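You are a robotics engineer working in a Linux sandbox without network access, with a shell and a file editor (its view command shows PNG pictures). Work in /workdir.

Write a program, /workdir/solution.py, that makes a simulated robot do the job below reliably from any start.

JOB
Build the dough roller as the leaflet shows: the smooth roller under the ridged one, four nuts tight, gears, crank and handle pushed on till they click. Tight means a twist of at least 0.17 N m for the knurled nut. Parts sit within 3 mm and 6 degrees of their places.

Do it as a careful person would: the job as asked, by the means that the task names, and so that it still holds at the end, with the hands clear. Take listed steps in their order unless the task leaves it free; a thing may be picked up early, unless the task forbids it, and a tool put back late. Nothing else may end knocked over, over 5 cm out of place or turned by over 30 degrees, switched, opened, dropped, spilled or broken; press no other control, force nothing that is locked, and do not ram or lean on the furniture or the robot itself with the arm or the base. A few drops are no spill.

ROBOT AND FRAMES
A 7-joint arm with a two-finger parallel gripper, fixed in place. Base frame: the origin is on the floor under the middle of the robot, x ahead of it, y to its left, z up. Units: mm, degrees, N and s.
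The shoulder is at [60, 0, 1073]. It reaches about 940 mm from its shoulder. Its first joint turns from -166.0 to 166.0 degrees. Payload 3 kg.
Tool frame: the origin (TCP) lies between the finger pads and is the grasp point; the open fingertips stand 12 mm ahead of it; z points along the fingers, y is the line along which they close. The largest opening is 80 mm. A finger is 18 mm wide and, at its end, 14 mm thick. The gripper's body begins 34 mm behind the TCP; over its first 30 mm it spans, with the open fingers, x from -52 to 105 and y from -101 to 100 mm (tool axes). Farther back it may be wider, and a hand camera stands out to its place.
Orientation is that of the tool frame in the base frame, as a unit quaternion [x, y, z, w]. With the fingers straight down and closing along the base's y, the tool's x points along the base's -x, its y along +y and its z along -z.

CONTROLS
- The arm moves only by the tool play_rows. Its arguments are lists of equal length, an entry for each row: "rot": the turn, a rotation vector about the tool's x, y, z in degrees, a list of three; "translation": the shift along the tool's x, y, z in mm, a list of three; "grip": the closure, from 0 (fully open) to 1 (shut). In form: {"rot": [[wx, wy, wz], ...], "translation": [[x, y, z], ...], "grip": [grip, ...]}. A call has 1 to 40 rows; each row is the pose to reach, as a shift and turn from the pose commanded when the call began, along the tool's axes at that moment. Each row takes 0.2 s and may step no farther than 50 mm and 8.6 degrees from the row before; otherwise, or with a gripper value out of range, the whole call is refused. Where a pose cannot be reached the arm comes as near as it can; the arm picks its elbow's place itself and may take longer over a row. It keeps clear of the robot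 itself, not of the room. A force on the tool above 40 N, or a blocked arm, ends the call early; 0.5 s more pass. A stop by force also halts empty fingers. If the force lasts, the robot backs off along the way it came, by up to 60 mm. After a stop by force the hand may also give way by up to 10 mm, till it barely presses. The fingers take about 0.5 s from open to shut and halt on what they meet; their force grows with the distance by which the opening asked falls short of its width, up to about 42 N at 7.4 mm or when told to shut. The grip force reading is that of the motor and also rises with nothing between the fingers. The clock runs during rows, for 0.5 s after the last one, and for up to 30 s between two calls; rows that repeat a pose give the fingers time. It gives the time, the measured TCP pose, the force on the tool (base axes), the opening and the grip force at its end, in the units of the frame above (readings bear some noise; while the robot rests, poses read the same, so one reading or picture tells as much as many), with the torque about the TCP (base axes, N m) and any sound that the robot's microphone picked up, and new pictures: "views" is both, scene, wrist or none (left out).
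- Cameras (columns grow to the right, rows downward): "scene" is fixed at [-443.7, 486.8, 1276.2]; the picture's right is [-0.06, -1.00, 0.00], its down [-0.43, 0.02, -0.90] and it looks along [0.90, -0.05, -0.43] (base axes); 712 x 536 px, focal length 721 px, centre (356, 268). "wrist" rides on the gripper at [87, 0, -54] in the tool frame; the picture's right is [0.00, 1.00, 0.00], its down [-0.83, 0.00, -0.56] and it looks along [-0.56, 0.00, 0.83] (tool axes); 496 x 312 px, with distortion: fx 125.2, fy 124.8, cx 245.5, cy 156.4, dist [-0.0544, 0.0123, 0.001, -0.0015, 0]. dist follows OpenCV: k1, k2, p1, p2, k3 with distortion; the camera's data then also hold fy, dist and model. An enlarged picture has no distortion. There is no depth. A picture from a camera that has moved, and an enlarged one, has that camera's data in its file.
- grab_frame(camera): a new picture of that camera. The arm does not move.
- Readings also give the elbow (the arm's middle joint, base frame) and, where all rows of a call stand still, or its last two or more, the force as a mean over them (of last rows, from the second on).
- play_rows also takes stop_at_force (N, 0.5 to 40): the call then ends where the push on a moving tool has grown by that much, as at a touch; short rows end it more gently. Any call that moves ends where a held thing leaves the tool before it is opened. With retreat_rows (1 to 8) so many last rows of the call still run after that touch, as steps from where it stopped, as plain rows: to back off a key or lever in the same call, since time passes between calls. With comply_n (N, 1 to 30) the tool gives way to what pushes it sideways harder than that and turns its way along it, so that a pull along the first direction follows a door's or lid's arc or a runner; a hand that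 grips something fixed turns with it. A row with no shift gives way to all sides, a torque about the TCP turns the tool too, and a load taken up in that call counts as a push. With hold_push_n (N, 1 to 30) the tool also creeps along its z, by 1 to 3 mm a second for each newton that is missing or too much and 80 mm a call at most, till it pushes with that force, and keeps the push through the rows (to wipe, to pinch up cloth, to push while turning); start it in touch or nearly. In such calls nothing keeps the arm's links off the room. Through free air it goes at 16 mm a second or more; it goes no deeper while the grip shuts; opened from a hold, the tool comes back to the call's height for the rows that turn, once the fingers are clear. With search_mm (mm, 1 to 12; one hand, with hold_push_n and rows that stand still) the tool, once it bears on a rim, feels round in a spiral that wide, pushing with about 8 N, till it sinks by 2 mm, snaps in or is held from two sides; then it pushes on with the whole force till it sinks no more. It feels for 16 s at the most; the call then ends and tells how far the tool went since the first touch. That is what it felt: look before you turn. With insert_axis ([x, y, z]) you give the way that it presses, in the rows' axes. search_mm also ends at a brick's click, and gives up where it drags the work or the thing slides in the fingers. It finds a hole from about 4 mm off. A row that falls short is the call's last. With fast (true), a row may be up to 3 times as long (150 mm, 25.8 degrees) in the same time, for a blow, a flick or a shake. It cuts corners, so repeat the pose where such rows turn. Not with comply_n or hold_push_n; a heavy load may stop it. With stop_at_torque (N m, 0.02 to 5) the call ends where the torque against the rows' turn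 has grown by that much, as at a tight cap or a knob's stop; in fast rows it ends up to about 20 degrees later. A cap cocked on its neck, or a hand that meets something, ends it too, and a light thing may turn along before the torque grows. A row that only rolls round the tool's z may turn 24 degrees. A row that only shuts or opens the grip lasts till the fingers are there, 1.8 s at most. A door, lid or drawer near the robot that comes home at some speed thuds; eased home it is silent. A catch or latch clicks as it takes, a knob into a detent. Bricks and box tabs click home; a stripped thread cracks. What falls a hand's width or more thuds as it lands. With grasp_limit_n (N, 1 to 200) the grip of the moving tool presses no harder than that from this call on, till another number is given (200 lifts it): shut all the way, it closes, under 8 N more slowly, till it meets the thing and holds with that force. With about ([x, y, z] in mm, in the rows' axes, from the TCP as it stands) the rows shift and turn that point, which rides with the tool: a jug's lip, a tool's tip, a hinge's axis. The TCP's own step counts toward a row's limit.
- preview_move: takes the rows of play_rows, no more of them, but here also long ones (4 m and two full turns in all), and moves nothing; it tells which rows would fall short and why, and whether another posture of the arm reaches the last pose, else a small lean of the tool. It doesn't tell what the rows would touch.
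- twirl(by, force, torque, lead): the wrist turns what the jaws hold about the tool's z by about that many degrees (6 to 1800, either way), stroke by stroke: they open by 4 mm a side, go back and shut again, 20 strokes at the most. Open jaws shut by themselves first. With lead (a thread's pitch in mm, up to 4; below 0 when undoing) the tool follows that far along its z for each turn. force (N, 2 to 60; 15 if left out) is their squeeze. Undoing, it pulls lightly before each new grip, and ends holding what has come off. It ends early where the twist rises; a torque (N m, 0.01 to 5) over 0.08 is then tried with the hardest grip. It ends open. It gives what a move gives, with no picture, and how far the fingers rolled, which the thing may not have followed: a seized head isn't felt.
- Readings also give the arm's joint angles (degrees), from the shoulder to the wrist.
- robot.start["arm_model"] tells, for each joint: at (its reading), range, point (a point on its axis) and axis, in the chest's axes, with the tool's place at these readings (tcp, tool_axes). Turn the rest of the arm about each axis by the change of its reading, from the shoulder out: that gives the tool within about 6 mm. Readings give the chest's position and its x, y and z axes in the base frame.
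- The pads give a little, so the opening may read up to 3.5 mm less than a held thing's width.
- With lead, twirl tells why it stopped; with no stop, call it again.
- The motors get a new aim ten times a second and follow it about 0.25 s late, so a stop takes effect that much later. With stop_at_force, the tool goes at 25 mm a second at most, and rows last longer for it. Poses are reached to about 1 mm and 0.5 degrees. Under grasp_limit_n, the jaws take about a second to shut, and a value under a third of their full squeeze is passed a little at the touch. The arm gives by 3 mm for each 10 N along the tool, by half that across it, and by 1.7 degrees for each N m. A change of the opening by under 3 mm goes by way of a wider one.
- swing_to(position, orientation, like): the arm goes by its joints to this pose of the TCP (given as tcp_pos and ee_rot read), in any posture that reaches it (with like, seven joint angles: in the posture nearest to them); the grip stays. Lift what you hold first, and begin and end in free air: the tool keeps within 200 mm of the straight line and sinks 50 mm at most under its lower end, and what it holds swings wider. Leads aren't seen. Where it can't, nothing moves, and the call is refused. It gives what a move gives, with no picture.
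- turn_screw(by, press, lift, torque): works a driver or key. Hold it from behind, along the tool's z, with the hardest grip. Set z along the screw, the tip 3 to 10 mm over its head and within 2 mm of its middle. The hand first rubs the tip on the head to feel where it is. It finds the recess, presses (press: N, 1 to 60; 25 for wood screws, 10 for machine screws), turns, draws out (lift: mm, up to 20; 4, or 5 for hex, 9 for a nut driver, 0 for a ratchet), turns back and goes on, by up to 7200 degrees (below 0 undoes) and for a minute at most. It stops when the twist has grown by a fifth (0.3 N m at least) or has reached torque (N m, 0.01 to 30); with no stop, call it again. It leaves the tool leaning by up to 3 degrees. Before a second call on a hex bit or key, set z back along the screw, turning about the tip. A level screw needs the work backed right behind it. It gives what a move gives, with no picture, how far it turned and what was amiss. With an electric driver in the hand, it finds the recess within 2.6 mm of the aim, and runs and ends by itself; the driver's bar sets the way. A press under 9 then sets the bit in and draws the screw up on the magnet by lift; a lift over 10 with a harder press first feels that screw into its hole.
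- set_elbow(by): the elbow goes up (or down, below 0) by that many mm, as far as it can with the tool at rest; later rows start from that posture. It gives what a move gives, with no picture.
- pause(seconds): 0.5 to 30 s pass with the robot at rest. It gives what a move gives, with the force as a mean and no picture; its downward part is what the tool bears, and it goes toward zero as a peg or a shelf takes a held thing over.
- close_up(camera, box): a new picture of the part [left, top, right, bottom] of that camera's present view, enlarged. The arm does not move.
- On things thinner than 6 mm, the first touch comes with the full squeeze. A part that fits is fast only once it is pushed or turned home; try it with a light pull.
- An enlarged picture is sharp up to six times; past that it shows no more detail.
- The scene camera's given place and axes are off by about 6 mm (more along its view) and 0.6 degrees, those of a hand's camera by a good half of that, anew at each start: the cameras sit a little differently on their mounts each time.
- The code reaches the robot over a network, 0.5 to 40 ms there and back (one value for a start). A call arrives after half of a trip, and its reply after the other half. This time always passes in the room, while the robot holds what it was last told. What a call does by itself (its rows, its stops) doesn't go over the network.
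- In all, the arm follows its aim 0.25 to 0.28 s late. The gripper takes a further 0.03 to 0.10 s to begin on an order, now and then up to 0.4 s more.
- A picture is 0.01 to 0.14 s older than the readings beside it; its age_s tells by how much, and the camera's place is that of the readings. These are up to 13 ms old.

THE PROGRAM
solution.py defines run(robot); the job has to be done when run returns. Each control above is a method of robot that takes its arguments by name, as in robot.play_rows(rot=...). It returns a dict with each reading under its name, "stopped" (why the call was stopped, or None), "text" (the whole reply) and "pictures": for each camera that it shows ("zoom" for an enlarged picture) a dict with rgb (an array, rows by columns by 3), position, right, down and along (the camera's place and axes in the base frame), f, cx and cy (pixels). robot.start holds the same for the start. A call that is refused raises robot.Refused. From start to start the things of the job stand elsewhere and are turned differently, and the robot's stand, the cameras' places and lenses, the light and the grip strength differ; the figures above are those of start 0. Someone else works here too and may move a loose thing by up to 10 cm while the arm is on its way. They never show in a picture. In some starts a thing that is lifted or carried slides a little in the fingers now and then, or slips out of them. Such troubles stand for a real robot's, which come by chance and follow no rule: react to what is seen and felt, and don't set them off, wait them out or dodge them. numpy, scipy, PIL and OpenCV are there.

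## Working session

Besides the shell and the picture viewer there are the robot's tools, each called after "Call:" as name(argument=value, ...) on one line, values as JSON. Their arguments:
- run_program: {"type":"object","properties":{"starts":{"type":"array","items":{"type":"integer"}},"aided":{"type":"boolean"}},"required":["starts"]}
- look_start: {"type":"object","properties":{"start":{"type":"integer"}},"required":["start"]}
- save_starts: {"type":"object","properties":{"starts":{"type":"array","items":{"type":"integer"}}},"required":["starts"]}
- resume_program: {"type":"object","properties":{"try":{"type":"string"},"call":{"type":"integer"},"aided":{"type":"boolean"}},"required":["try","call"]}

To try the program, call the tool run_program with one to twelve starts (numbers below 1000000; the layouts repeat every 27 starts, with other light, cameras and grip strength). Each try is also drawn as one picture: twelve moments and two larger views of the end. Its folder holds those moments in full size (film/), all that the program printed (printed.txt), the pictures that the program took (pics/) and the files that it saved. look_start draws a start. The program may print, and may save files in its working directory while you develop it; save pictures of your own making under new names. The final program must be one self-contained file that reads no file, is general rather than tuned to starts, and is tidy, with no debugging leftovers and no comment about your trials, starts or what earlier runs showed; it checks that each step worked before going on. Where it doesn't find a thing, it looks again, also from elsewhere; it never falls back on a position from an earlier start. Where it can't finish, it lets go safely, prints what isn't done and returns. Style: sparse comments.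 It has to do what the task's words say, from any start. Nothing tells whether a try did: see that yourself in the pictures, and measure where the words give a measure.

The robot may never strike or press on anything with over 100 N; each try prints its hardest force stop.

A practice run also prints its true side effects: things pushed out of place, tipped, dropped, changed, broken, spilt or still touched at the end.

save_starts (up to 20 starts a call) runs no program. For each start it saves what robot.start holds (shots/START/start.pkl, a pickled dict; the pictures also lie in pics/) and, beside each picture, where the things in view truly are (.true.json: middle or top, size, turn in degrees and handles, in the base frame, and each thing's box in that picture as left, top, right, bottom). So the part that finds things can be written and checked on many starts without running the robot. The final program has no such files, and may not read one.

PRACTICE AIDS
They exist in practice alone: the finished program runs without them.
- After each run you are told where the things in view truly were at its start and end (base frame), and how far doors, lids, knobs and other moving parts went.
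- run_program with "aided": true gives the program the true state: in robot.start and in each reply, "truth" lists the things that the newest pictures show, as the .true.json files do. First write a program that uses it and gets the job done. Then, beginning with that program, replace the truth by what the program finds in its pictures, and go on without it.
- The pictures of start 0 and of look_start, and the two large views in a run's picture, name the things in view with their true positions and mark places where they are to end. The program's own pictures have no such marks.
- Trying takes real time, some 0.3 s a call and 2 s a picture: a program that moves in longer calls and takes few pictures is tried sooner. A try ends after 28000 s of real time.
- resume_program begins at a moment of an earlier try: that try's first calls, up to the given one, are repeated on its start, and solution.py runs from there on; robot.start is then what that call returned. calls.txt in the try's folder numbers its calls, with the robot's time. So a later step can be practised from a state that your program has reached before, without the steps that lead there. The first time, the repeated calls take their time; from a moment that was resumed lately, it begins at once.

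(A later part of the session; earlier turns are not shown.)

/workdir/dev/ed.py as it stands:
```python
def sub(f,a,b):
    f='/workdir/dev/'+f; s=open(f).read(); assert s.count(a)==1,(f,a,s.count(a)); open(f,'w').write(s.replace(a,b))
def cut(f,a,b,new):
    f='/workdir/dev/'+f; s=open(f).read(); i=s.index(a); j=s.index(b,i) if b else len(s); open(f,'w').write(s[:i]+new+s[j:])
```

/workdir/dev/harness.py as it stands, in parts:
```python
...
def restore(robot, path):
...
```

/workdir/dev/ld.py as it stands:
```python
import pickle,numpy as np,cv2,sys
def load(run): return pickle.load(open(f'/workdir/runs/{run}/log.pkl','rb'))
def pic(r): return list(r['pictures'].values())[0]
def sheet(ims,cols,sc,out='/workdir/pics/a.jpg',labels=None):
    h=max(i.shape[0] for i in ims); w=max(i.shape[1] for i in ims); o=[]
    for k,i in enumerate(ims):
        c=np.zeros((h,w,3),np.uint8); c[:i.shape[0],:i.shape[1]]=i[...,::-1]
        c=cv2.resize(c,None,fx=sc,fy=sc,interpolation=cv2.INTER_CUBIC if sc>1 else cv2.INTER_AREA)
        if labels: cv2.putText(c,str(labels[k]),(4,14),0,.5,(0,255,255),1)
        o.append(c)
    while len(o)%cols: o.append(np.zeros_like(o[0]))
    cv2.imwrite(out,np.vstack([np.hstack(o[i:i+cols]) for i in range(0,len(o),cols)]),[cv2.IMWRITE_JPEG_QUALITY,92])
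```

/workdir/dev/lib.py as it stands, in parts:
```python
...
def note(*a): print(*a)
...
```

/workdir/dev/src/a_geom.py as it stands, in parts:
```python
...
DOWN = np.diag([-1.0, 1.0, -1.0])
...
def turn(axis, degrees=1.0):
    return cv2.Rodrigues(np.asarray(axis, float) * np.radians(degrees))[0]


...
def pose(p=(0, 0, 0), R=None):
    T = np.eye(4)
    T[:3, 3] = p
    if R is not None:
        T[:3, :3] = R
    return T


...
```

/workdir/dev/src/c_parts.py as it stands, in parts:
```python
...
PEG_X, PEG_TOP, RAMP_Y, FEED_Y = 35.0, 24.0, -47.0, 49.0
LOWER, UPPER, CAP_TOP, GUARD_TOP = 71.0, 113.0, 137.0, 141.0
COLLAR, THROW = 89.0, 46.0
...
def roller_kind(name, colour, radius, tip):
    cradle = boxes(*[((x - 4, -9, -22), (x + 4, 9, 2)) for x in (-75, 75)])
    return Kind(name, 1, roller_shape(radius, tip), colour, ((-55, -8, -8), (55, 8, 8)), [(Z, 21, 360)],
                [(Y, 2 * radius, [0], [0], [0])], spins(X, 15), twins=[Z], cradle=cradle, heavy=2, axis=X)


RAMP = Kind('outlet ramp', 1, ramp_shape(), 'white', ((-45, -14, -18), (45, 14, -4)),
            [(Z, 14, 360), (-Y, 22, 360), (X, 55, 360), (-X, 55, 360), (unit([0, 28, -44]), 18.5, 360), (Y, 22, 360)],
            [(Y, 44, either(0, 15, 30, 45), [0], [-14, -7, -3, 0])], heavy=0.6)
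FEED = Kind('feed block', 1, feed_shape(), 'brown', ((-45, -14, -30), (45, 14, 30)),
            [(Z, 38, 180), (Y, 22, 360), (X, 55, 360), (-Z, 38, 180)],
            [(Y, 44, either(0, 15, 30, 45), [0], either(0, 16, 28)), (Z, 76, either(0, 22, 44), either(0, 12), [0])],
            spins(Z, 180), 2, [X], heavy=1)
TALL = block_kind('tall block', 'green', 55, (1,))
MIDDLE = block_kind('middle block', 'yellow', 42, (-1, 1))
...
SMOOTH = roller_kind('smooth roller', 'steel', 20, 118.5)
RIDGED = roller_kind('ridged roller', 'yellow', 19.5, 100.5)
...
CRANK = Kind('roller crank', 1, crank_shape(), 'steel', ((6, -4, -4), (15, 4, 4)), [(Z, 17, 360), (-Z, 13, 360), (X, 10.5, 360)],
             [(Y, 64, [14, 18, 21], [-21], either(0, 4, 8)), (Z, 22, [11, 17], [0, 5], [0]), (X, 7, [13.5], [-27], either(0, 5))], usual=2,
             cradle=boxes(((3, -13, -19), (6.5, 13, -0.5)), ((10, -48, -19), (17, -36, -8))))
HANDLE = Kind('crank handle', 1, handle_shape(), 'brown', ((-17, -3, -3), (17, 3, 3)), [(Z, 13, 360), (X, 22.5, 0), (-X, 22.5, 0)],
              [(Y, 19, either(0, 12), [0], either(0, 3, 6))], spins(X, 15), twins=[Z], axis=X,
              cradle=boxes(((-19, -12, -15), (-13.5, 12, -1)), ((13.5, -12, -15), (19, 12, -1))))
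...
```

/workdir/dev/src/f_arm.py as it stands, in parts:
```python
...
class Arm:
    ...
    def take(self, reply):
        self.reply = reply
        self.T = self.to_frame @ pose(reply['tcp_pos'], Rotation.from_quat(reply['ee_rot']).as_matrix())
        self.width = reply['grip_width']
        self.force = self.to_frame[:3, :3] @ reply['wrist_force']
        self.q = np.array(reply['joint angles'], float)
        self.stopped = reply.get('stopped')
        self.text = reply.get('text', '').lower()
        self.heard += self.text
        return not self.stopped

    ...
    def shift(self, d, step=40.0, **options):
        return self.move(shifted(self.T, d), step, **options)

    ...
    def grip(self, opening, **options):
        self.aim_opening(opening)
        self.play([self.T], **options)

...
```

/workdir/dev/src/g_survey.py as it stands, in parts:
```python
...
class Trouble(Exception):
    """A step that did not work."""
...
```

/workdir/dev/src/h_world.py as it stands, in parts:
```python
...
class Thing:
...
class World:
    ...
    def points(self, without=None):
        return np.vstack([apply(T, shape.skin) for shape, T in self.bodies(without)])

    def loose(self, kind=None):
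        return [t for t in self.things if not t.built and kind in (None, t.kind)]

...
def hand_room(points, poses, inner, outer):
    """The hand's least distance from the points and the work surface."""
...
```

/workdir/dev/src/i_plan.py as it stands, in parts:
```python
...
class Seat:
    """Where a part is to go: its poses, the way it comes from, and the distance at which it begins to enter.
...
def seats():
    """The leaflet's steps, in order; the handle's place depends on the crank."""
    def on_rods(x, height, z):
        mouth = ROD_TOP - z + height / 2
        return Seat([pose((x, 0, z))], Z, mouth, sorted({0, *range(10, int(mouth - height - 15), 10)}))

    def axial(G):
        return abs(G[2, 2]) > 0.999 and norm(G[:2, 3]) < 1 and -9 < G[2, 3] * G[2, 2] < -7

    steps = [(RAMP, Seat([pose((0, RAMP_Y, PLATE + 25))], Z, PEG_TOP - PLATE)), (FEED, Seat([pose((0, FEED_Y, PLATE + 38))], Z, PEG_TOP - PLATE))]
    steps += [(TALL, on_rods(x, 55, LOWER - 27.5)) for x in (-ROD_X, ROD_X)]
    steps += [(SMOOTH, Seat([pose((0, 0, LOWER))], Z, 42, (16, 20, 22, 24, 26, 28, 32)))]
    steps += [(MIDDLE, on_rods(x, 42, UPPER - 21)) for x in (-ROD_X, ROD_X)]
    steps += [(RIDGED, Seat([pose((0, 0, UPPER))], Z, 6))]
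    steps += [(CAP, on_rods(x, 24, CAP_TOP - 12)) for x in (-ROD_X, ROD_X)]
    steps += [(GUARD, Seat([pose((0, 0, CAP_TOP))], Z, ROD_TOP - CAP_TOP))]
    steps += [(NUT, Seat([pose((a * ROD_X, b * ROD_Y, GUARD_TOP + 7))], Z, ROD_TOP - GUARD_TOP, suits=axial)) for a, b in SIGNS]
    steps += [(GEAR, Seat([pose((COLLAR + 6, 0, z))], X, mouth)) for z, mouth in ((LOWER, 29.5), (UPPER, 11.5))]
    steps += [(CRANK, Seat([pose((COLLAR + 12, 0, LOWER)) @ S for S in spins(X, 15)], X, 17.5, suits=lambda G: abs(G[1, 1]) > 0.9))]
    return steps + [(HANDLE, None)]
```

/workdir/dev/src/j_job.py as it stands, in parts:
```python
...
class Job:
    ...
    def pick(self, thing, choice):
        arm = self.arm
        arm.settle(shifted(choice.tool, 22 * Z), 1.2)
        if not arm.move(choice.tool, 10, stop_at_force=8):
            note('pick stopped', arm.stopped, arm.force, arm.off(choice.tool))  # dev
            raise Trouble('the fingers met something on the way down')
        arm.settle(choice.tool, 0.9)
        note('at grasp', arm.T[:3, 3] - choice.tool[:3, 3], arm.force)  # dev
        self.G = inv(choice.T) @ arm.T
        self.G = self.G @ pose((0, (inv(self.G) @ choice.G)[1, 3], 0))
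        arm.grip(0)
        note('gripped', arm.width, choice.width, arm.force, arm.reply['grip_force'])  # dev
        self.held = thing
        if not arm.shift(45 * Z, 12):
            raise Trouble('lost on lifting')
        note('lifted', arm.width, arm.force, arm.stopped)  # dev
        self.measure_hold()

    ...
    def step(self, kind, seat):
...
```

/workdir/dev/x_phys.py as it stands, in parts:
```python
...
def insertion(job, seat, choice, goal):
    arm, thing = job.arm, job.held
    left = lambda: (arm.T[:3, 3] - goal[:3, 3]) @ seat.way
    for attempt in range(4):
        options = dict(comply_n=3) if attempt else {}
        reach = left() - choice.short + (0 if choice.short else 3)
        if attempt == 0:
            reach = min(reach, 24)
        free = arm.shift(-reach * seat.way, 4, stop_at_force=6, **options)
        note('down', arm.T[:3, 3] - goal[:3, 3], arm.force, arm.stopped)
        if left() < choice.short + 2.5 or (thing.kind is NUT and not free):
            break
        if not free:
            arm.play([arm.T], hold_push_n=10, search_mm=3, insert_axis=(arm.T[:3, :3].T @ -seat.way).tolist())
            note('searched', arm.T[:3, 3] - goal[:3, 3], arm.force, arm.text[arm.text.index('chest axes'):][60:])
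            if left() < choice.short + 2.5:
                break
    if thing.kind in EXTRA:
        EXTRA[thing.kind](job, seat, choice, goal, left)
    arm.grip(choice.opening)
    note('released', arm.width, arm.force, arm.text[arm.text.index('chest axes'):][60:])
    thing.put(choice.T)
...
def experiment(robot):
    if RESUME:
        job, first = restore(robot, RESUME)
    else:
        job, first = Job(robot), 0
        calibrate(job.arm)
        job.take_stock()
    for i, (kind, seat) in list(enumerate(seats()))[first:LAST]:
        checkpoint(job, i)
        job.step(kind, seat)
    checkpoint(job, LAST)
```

```bash
cd /workdir/dev; for n in 75 102 104; do awk "/^#$n /{f=1;next} /^#/{f=0} f" ../runs/012_start7/texts.txt | grep -v -E "^(time_s|tcp_pos|ee_rot|wrist_force|moment|grip_|joint|elbow|chest)"; done; cat > /tmp/t.py <<'E'
import sys; sys.path.insert(0,'/workdir/dev')
from lib import *
w=World()
for k,p in ((RAMP,(0,RAMP_Y,41)),(FEED,(0,FEED_Y,54)),(TALL,(-75,0,43.5)),(TALL,(75,0,43.5))): w.things.append(Thing(k,pose(p)))
P=w.points()
for off in (0,4):
  print('off',off)
  for pitch in (-30,-15,0,15,30,45):
    row=[]
    for roll in (0,10,15,20,25,30,35,45):
        R=turn(X,roll)@turn(Y,pitch)@DOWN
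        hs=np.arange(10,50); Ts=np.array([pose(np.array([0,0,LOWER+h])-off*(turn(X,roll)@-Z),R) for h in hs])
        r=hand_room(P,Ts,40,46); ok=np.minimum.accumulate(r[::-1])[::-1]>1.5
        row.append(hs[ok][0] if ok.any() else -1)
    print(pitch,row)
E
python /tmp/t.py | sed 's/np.int64//g'
```

```text
mean force: [0.12, -0.27, 4.98]
the tool went since the first touch: [-0.2, -0.7, -0.3]
mean force: [-0.29, -0.17, -1.37]
mean force: [0.21, -0.26, 5.49]
the tool went since the first touch: [-1.1, -0.9, 0.5]
off 0
-30 [(37), (33), (31), (39), (49), -1, -1, -1]
-15 [(37), (32), (30), (39), -1, -1, -1, -1]
0 [(35), (42), (49), -1, -1, -1, -1, -1]
15 [(36), (32), (30), (30), (30), (31), (30), (25)]
30 [(38), -1, -1, -1, -1, -1, -1, -1]
45 [(42), (48), -1, -1, -1, -1, -1, -1]
off 4
-30 [(33), (29), (27), (39), (47), -1, -1, -1]
-15 [(33), (28), (25), -1, -1, -1, -1, -1]
0 [(31), (42), (46), (48), (49), -1, -1, -1]
15 [(32), (28), (25), (26), (26), (26), (26), (25)]
30 [(34), -1, -1, -1, -1, -1, -1, -1]
45 [(38), -1, -1, -1, -1, -1, -1, -1]
```

```bash
cd /workdir/runs/011_start7; python -c "
import cv2,numpy as np,glob
fs=sorted(glob.glob('v01[345]*.jpg')); print(fs)
fs=['v0136','v0142','v0146','v0156']
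ims=[cv2.resize(cv2.imread(f+'.jpg'),(744,468)) for f in fs]
cv2.imwrite('/workdir/pics/a.jpg',np.vstack([np.hstack(ims[i:i+2]) for i in range(0,4,2)]))"; awk "/^#14[01] /{f=1} /^#142/{f=0} f" texts.txt | grep -E "^#|tcp_pos|force|width|moment" | cut -c1-150
```

```text
['v0133.jpg', 'v0136.jpg', 'v0142.jpg', 'v0146.jpg', 'v0147.jpg', 'v0156.jpg']
#140 play_rows {'rot': (4, [0.0, 0.0, 0.0]), 'translation': (4, [0.0, 0.0, 0.0]), 'grip': (4, 1.0)}
tcp_pos: [376.4, 262.2, 779.3]
wrist_force: [0.3, -0.9, 1.9]
mean force: [0.14, 0.37, 0.21]
moment: [-0.22, -0.15, -0.07]
grip_width: 39.3
grip_force: 44.4
#141 play_rows {'rot': (7, [0.0, 0.0, 0.0]), 'translation': (7, [11.41, 0.06, -43.53]), 'grip': (7, 1.0)}
tcp_pos: [377.0, 262.2, 824.1]
wrist_force: [-0.1, 0.0, -0.7]
mean force: [0.36, 0.43, 0.23]
moment: [-0.01, 0.0, -0.02]
grip_width: 0.1
grip_force: 33.6
```

View /workdir/pics/a.jpg

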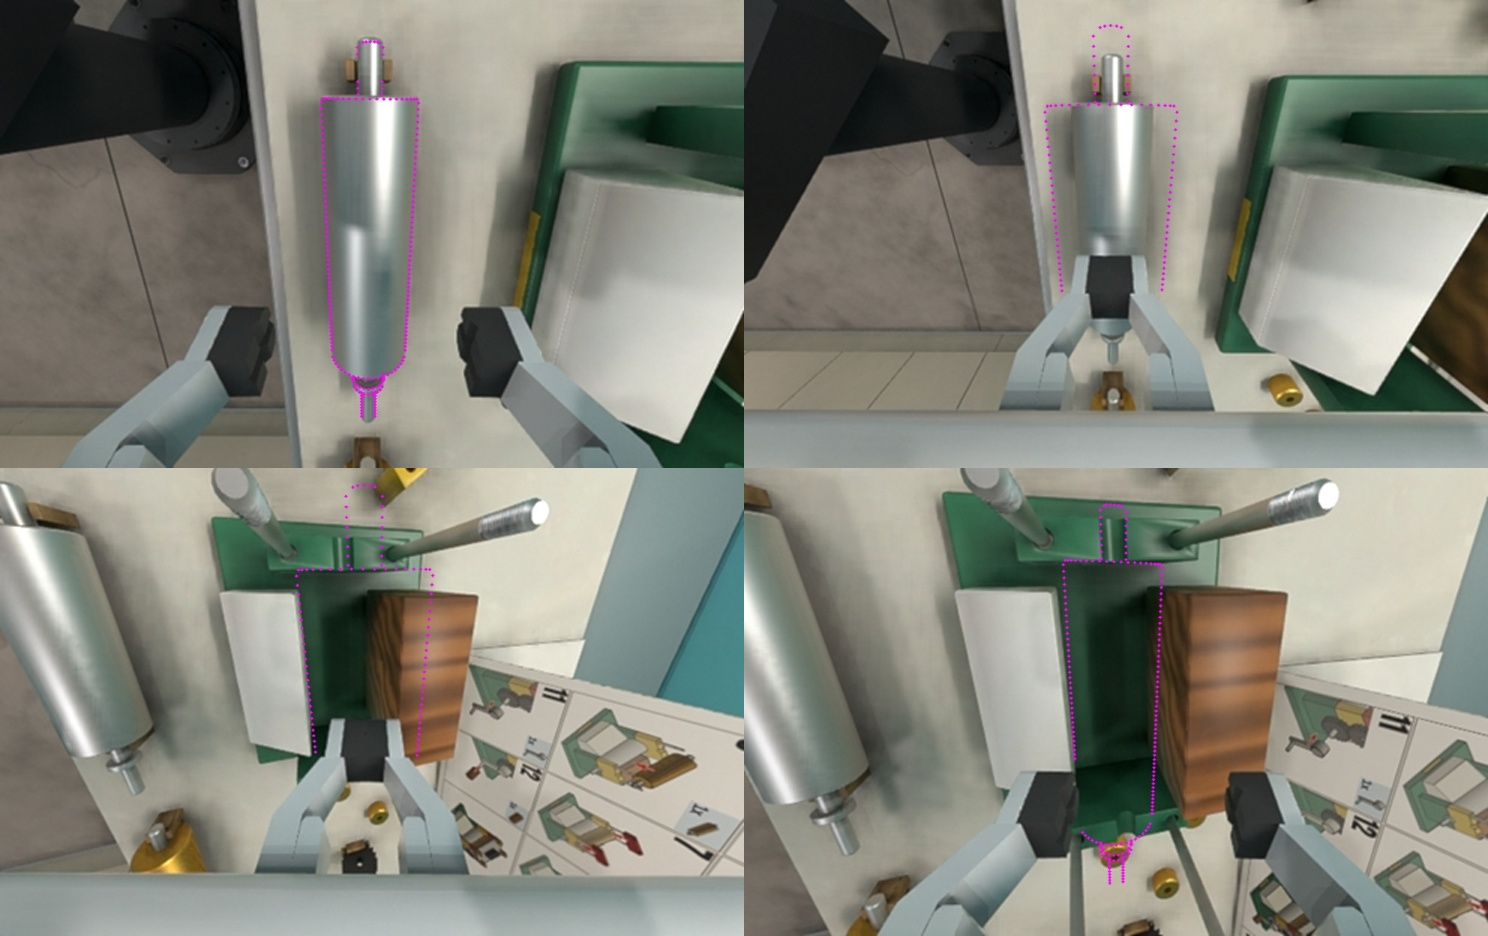

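```bash
cd /workdir/dev; python - <<'E'
from ed import *
sub('src/f_arm.py',"@ reply['wrist_force']","@ reply.get('mean force', reply['wrist_force'])")
sub('src/c_parts.py','[(Y, 2 * radius, [0], [0], [0])]','[(Y, 2 * radius, [0], [0], [0, 3])]')
sub('src/i_plan.py','''Seat([pose((0, 0, LOWER))], Z, 42, (16, 20, 22, 24, 26, 28, 32))''','''Seat([pose((0, 0, LOWER))], Z, 42, range(26, 38, 2), lambda G: abs(G[0, 2]) > 0.1)''')
sub('src/j_job.py','''        if not arm.shift(45 * Z, 12):
            raise Trouble('lost on lifting')
''','''        if thing.kind in (SMOOTH, RIDGED):
            for k in range(3):
                arm.shift(4 * Z)
                note('  weigh', arm.width, arm.force, arm.reply['moment'], arm.stopped)
        if not arm.shift(45 * Z, 12):
            raise Trouble('lost on lifting')
''')
sub('x_phys.py','''        options = dict(comply_n=3) if attempt else {}''','''        options = dict(comply_n=2, stop_at_force=12) if attempt else dict(stop_at_force=6)''')
sub('x_phys.py','for attempt in range(4)','for attempt in range(6)')
sub('x_phys.py','''        free = arm.shift(-reach * seat.way, 4, stop_at_force=6, **options)''','''        before = left()
        free = arm.shift(-reach * seat.way, 4, **options)''')
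sub('x_phys.py','''        if not free:
''','''        if not free and before - left() < 2:
''')
sub('x_phys.py','''        job.step(kind, seat)
''','''        if kind is HANDLE:
            crank = [t for t in job.world.things if t.kind is CRANK][0]
            seat = Seat([crank.T @ pose((17 + 22.5, -THROW, 0))], X, 28)
        for again in range(3):
            try:
                job.step(kind, seat)
                break
            except Trouble as t:
                note('TROUBLE', t)
                job.held = None
                job.arm.grip(60)
                job.arm.shift(40 * Z)
        else:
            return
''')
sub('x_phys.py','''        job, first = restore(robot, RESUME)
''','''        job, first = restore(robot, RESUME)
        note([(t.kind.name, t.T[:3, 3]) for t in job.world.loose(MIDDLE)])
''')
E
cat > x_conf.py <<'E'
RESUME = '/workdir/runs/012_start7/state_132.pkl'
LAST = 19
E
python build.py x_phys.py x_conf.py; ./L 012 | grep "found middle"
```

```text
1780 lines
[30 42] found middle block 1.49 [-145.79 69.11 21.5] [0. -0. 1.]
[30 42] found middle block 1.01 [-478.03 -199.97 20.58] [0. 0.17 0.98]
```

Call:
resume_program(try="012_start7", call=132)

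```text
start 7: the program ran to its end; ended at 757 s after 193 calls; force stops 4, the hardest at 55 N; side effects: roller cap1 is still touched; picture: runs/013_start7/film.png
truly, at the start (base frame, mm): feed block middle [264.0, 733.0, 790.0], turned 158.0 degrees; outlet ramp middle [404.0, 599.0, 777.0], turned -166.0 degrees; tall block middle [182.0, 623.0, 779.0], turned -71.0 degrees; tall block middle [113.0, 512.0, 779.0], turned 110.0 degrees; middle block middle [23.0, 559.0, 761.0], turned -125.0 degrees; middle block middle [449.0, 514.0, 773.0], turned -6.0 degrees; cap block middle [240.0, 366.0, 764.0], turned 75.0 degrees; cap block middle [376.0, 450.0, 764.0], turned -28.0 degrees; smooth roller middle [388.0, 252.0, 774.0], turned -135.0 degrees; ridged roller middle [555.0, 85.0, 774.0], turned -135.0 degrees; guard plate middle [281.0, 549.0, 772.0], turned -45.0 degrees; gear middle [658.0, 126.0, 772.0], turned -135.0 degrees; gear middle [711.0, 179.0, 772.0], turned -135.0 degrees; roller crank middle [748.0, 101.0, 771.0], turned -135.0 degrees; crank handle middle [698.0, 34.0, 767.0], turned -135.0 degrees; knurled nut middle [647.0, 313.0, 759.0], turned 120.0 degrees
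truly, at the end (base frame, mm): feed block middle [519.0, 391.0, 806.0], turned 143.0 degrees; outlet ramp middle [462.0, 313.0, 793.0], turned -36.0 degrees; tall block middle [182.0, 623.0, 779.0], turned -71.0 degrees; tall block middle [101.0, 545.0, 760.0], turned 63.0 degrees; middle block middle [342.0, 381.0, 773.0], turned -74.0 degrees; middle block middle [557.0, 300.0, 817.0], turned 123.0 degrees; cap block middle [460.0, 416.0, 857.0], turned 135.0 degrees; cap block middle [374.0, 450.0, 804.0], turned -28.0 degrees; smooth roller middle [501.0, 352.0, 788.0], turned -126.0 degrees; ridged roller middle [505.0, 348.0, 837.0], turned -86.0 degrees; guard plate middle [281.0, 550.0, 772.0], turned -45.0 degrees; gear middle [658.0, 126.0, 772.0], turned -135.0 degrees; gear middle [711.0, 179.0, 772.0], turned -135.0 degrees; roller crank middle [748.0, 102.0, 771.0], turned -135.0 degrees; crank handle middle [698.0, 34.0, 767.0], turned -135.0 degrees; knurled nut middle [647.0, 313.0, 759.0], turned 120.0 degrees
```

```bash
cd /workdir/dev; W=300 ./L 013 | grep -v -E "found|twin|\] go |hold|base now|at grasp|at mouth|gripped|lifted|released"
```

```text
[132 0] ((middle block [-145.79 69.11 21.5]) (middle block [-478.03 -199.97 20.58]))
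[132 0] CHECKPOINT 4
[135 301] look smooth roller 0.66 0.91 moved [0.84 0.31 -0.19] [-0. 0.06 -0.08]
[135 301] plan smooth roller 40.00 [0. 0. 3.] c0.5 tilt15 lean(-0.3 +0.0) spin-0 z25 op55 sh0 | c5.3 tilt21 lean(-0.3 +0.2) spin2 z74 op46 sh32 |
[139 310] weigh 39.10 [-0. 0.08 -3.95] (0.01 0.02 -0.01) None
[140 312] weigh 39.10 [0.31 -0.11 -3.94] (0.01 0.01 0.00) None
[141 313] weigh 39.10 [-0.06 0.02 -4.14] (0.00 -0.02 -0.02) None
[152 328] down [-1.43 -0.62 44.71] [0.36 -5.59 -0.39] TOUCH
[153 332] searched [-0.81 -7.5 29.71] [0.51 -4.59 1.59] 0.0, 1.0]]
stops so far: 4, the hardest at 55 n
stopped in row 4: it sank and bears again, or is held from two sides; the commanded pose is now the measured one
stops so far: 4, the hardest at 55 n
[156 335] placed 0.28 [1.55 0.96 0.19 -0. 0.45 0.21]
[156 335] CHECKPOINT 5
[161 350] look middle block 0.91 0.91 moved [-1. -1.14 -11.51] [1.47 -9.97 1.04]
[163 357] look middle block 0.88 0.91 moved [-0.02 -0.87 0.16] [0.02 0.02 0.14]
[165 364] look middle block 0.90 0.91 moved [-0.04 1.07 -0.12] [-0.01 -0.01 -0.09]
[165 364] plan middle block 74.00 [9. 0. 13.] c0.5 tilt30 lean(+0.1 -0.5) spin100 z22 op80 sh0 | c1.2 tilt30 lean(-0.5 +0.0) spin-0 z105 op80 sh0 |
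[167 367] pick stopped TOUCH
[167 367] TROUBLE the fingers met something on the way down
[174 379] look middle block 0.92 0.91 moved [-4.39 -5.35 0.04] [-0.03 -0.01 -2.06]
[177 388] look middle block 0.93 0.91 moved [0.24 -0.6 0.67] [0. -0.13 0.04]
[177 388] plan middle block 74.00 [9. 0. 13.] c0.5 tilt30 lean(-0.1 +0.5) spin-82 z23 op80 sh0 | c1.2 tilt30 lean(-0.5 +0.0) spin-0 z105 op80 sh0 |
[193 416] down [-0.23 0.78 77.71] [-0.64 0.64 1.2] TOUCH
[194 417] down [-0.37 0.78 77.61] [-0.28 0.71 0.5] TOUCH
[195 434] searched [-4.19 -2.19 77.62] [0.09 0.56 6.53] 1, -0.0001, 1.0]]
stops so far: 4, the hardest at 55 n
[196 436] down [-3.55 -1.69 77.52] [0. -0.28 0.3] TOUCH
[197 453] searched [-1.01 0.71 77.51] [0.4 0.36 6.87] 1, -0.0001, 1.0]]
stops so far: 4, the hardest at 55 n
[198 454] down [-1.15 0.57 77.51] [0.28 0.99 1.1] TOUCH
[199 470] searched [2.81 -0.98 77.41] [-0.06 -0.9 6.81] 0]]
stops so far: 4, the hardest at 55 n
[200 472] down [3.02 -0.91 77.41] [-0.85 -0.28 0.6] TOUCH
[201 480] searched [7.67 0.2 63.5] [0.13 -0.58 6.24] 0]]
stops so far: 4, the hardest at 55 n
stopped in row 4: it sank and bears again, or is held from two sides; the commanded pose is now the measured one
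[202 483] down [7.7 0.64 20.7] [-0.14 0.42 0.2] TOUCH
stops so far: 4, the hardest at 55 n
[205 488] placed 0.30 [0.54 1.09 0.42 -0.49 0.22 1.03]
[205 488] CHECKPOINT 6
[208 502] look middle block 0.89 0.91 moved [-0.55 -0.18 -0.46] [-0.05 0.05 -0.22]
[208 502] plan middle block 74.00 [9. 0. 13.] c1.0 tilt45 lean(+0.5 +0.4) spin-141 z34 op80 sh0 | c1.1 tilt45 lean(-0.7 +0.0) spin-0 z105 op80 sh0 |
[224 531] down [0.81 0.69 83.49] [1.27 0.43 0.8] TOUCH
[225 532] down [1.16 0.76 83.19] [1.2 0.07 1.] TOUCH
[226 549] searched [1.1 -2.28 83.2] [0.22 -0.09 6.79] 1, -0.0001, 1.0]]
stops so far: 4, the hardest at 55 n
[227 550] down [0.81 -1.71 83.5] [0.35 0.07 0.7] TOUCH
[228 567] searched [2.86 -4.19 82.9] [0.52 -0.12 6.9] 1, -0.0002, 1.0]]
stops so far: 4, the hardest at 55 n
[229 568] down [1.8 -4.12 83.1] [-0.07 0.21 0.8] TOUCH
[230 592] searched [3.98 -5.79 2.4] [0.6 -0.49 4.35] 0]]
stops so far: 4, the hardest at 55 n
stops so far: 4, the hardest at 55 n
[233 596] placed 0.53 [2.47 -0.41 0.08 1.28 0.79 -6.33]
[233 596] CHECKPOINT 7
[237 603] look ridged roller 0.93 0.91 moved [-0.65 0.32 0.01] [-0. -0.06 -0.02]
[237 603] plan ridged roller 39.00 [0. 0. 0.] c0.0 tilt0 lean(+0.0 +0.0) spin0 z22 op54 sh0 | c0.0 tilt0 lean(+0.0 +0.0) spin-0 z113 op45 sh0 |
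[245 615] weigh 38.40 [0.09 0.07 -4.23] (0.02 0.00 -0.01) None
[246 616] weigh 38.40 [-0.27 -0.2 -4.12] (0.00 -0.03 -0.04) None
[247 618] weigh 38.40 [0.14 -0.2 -4.13] (0.00 0.02 0.00) None
[261 636] down [3.92 -1.25 6.46] [1.77 -1.48 1.8] TOUCH
[262 643] searched [6.24 -3.88 -5.64] [0.78 -1.35 3.54] 0.0, 1.0]]
stops so far: 4, the hardest at 55 n
stopped in row 4: it sank and bears again, or is held from two sides; the commanded pose is now the measured one
stops so far: 4, the hardest at 55 n
[265 647] placed 0.60 [0.21 -1.38 -0.51 0. 1.31 4.64]
[265 647] CHECKPOINT 8
[269 655] look cap block 0.92 0.91 moved [0.29 0.12 -0.46] [0. -0.03 -0.13]
[269 655] plan cap block 74.00 [0. 0. 9.] c0.0 tilt0 lean(+0.0 +0.0) spin17 z21 op80 sh0 | c0.1 tilt0 lean(+0.0 +0.0) spin180 z134 op80 sh0 |
[272 660] pick stopped TOUCH
[272 660] TROUBLE the fingers met something on the way down
[278 672] look cap block 0.92 0.91 moved [-0.79 1.45 -0.57] [0.04 -0. -0.08]
[278 672] plan cap block 74.00 [0. 0. 9.] c0.0 tilt0 lean(-0.0 +0.0) spin120 z21 op80 sh0 | c0.1 tilt0 lean(+0.0 +0.0) spin180 z134 op80 sh0 |
[295 696] down [0.08 0.73 35.71] [0.99 -0.71 0.6] TOUCH
[296 697] down [0.22 1.3 35.71] [0.78 0.64 1.4] TOUCH
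[297 702] searched [4.23 1.21 22.81] [0.29 -1.26 6.01] 0]]
stops so far: 4, the hardest at 55 n
stopped in row 4: it sank and bears again, or is held from two sides; the commanded pose is now the measured one
[298 703] down [4.23 1.21 22.81] [1.06 1.2 -0.] TOUCH
[299 710] searched [4.76 7.95 -13.3] [0.02 2.55 4.7] 0]]
stops so far: 4, the hardest at 55 n
stopped in row 4: it sank and bears again, or is held from two sides; the commanded pose is now the measured one
stops so far: 4, the hardest at 55 n
[302 714] placed 0.31 [0.82 0.48 -2.54 -0.2 0.33 -0.91]
[302 714] CHECKPOINT 9
[306 726] look cap block 0.90 0.91 moved [-0.8 -0.38 -0.02] [-0. -0.01 -0.05]
[306 726] plan cap block 74.00 [0. 0. 9.] c0.0 tilt0 lean(+0.0 +0.0) spin16 z21 op80 sh0 | c0.1 tilt0 lean(+0.0 +0.0) spin180 z134 op80 sh0 |
[309 732] pick stopped TOUCH
[309 732] TROUBLE the fingers met something on the way down
[313 738] look cap block 0.91 0.91 moved [0.22 0.79 -0.03] [0. 0.01 -0.05]
[313 738] plan cap block 74.00 [0. 0. 9.] c0.0 tilt0 lean(+0.0 +0.0) spin16 z21 op80 sh0 | c0.1 tilt0 lean(+0.0 +0.0) spin180 z134 op80 sh0 |
[317 744] pick stopped TOUCH
[317 744] TROUBLE the fingers met something on the way down
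[321 750] look cap block 0.90 0.91 moved [0.41 -2.44 0.04] [-0. -0.02 0.06]
[321 750] plan cap block 74.00 [0. 0. 9.] c0.0 tilt0 lean(+0.0 +0.0) spin16 z21 op80 sh0 | c0.1 tilt0 lean(+0.0 +0.0) spin180 z134 op80 sh0 |
[323 754] pick stopped TOUCH
[323 754] TROUBLE the fingers met something on the way down
```

```bash
cd /workdir/runs/013_start7; grep "pick stopped" log.txt | sed -E 's/stopped in row ([0-9]+).*tool got/row \1/'; awk "/^#(308|309|316|317) /{f=1;print;next} /^#/{f=0} f" texts.txt | grep -E "^#|tcp_pos|force|width|moment|ee_rot" | cut -c1-150; python -c "
import cv2,numpy as np,glob
fs=['v0306','v0313','v0269','v0165']
ims=[cv2.resize(cv2.imread(f+'.jpg'),(744,468)) for f in fs]
cv2.imwrite('/workdir/pics/a.jpg',np.vstack([np.hstack(ims[i:i+2]) for i in range(0,4,2)]))"; ls; head -3 calls.txt
```

```text
[167 367] pick stopped row 3 [ 1.06 -1.06  0.8 ] (11.79 0.23)
[272 660] pick stopped row 4 [-0.99  0.    1.2 ] (2.81 0.42)
[309 732] pick stopped row 5 [-1.47 -1.14  3.11] (2.76 0.17)
[317 744] pick stopped row 4 [0.5  0.36 1.3 ] (2.52 0.21)
[323 754] pick stopped row 4 [-0.49  0.5   0.7 ] (3.06 0.54)
#308 play_rows {'rot': (4, [-0.08, 0.24, 0.21]), 'translation': (4, [-1.87, -0.37, -1.48]), 'grip': (4, 0.0)}
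tcp_pos: [376.2, 449.7, 793.1]
ee_rot: [0.249, 0.968, -0.001, -0.001]
wrist_force: [0.0, -0.2, -0.3]
mean force: [0.18, -0.06, 0.16]
moment: [0.0, 0.02, -0.02]
grip_width: 80.0
grip_force: 0.0
#309 play_rows {'rot': (6, [-0.19, -0.21, -0.26]), 'translation': (6, [0.4, -0.42, 22.51]), 'grip': (6, 0.0), 'stop_at_force': 8}
tcp_pos: [376.0, 449.9, 773.3]
ee_rot: [0.246, 0.969, 0.0, 0.0]
wrist_force: [0.0, 0.6, 1.7]
mean force: [-1.85, 0.24, 3.11]
moment: [-0.03, 0.05, 0.01]
grip_width: 80.0
grip_force: 0.1
stopped in row 5: the force on the tool changed by as much as was asked; the commanded pose now lies on the row's line, as far along as the tool got
#316 play_rows {'rot': (4, [0.2, 0.41, -0.32]), 'translation': (4, [-1.06, -0.11, 0.25]), 'grip': (4, 0.0)}
tcp_pos: [376.6, 450.5, 791.8]
ee_rot: [0.246, 0.969, 0.0, 0.0]
wrist_force: [-0.2, 0.0, 0.3]
mean force: [0.09, -0.14, 0.2]
moment: [-0.02, 0.04, 0.03]
grip_width: 80.0
grip_force: 0.1
#317 play_rows {'rot': (6, [-0.05, -0.12, 0.15]), 'translation': (6, [-0.03, -0.67, 21.24]), 'grip': (6, 0.0), 'stop_at_force': 8}
tcp_pos: [375.4, 449.7, 772.9]
ee_rot: [0.246, 0.969, -0.001, 0.001]
wrist_force: [0.6, -0.1, 1.3]
moment: [-0.04, 0.02, 0.0]
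grip_width: 79.9
grip_force: 0.1
stopped in row 4: the force on the tool changed by as much as was asked; the commanded pose now lies on the row's line, as far along as the tool got
calls.txt
film
film.png
log.txt
pics
printed.txt
solution.py
state_132.pkl
state_156.pkl
state_205.pkl
state_233.pkl
state_265.pkl
state_302.pkl
texts.txt
v0135.jpg
v0143.jpg
v0147.jpg
v0148.jpg
v0156.jpg
v0161.jpg
v0163.jpg
v0165.jpg
v0174.jpg
v0177.jpg
v0184.jpg
v0189.jpg
v0190.jpg
v0205.jpg
v0208.jpg
v0214.jpg
v0219.jpg
v0220.jpg
v0233.jpg
v0237.jpg
v0249.jpg
v0256.jpg
v0257.jpg
v0265.jpg
v0269.jpg
v0278.jpg
v0286.jpg
v0290.jpg
v0291.jpg
v0302.jpg
v0306.jpg
v0313.jpg
v0321.jpg
1 2.0 s play_rows
2 4.3 s play_rows
3 4.3 s grab_frame
```

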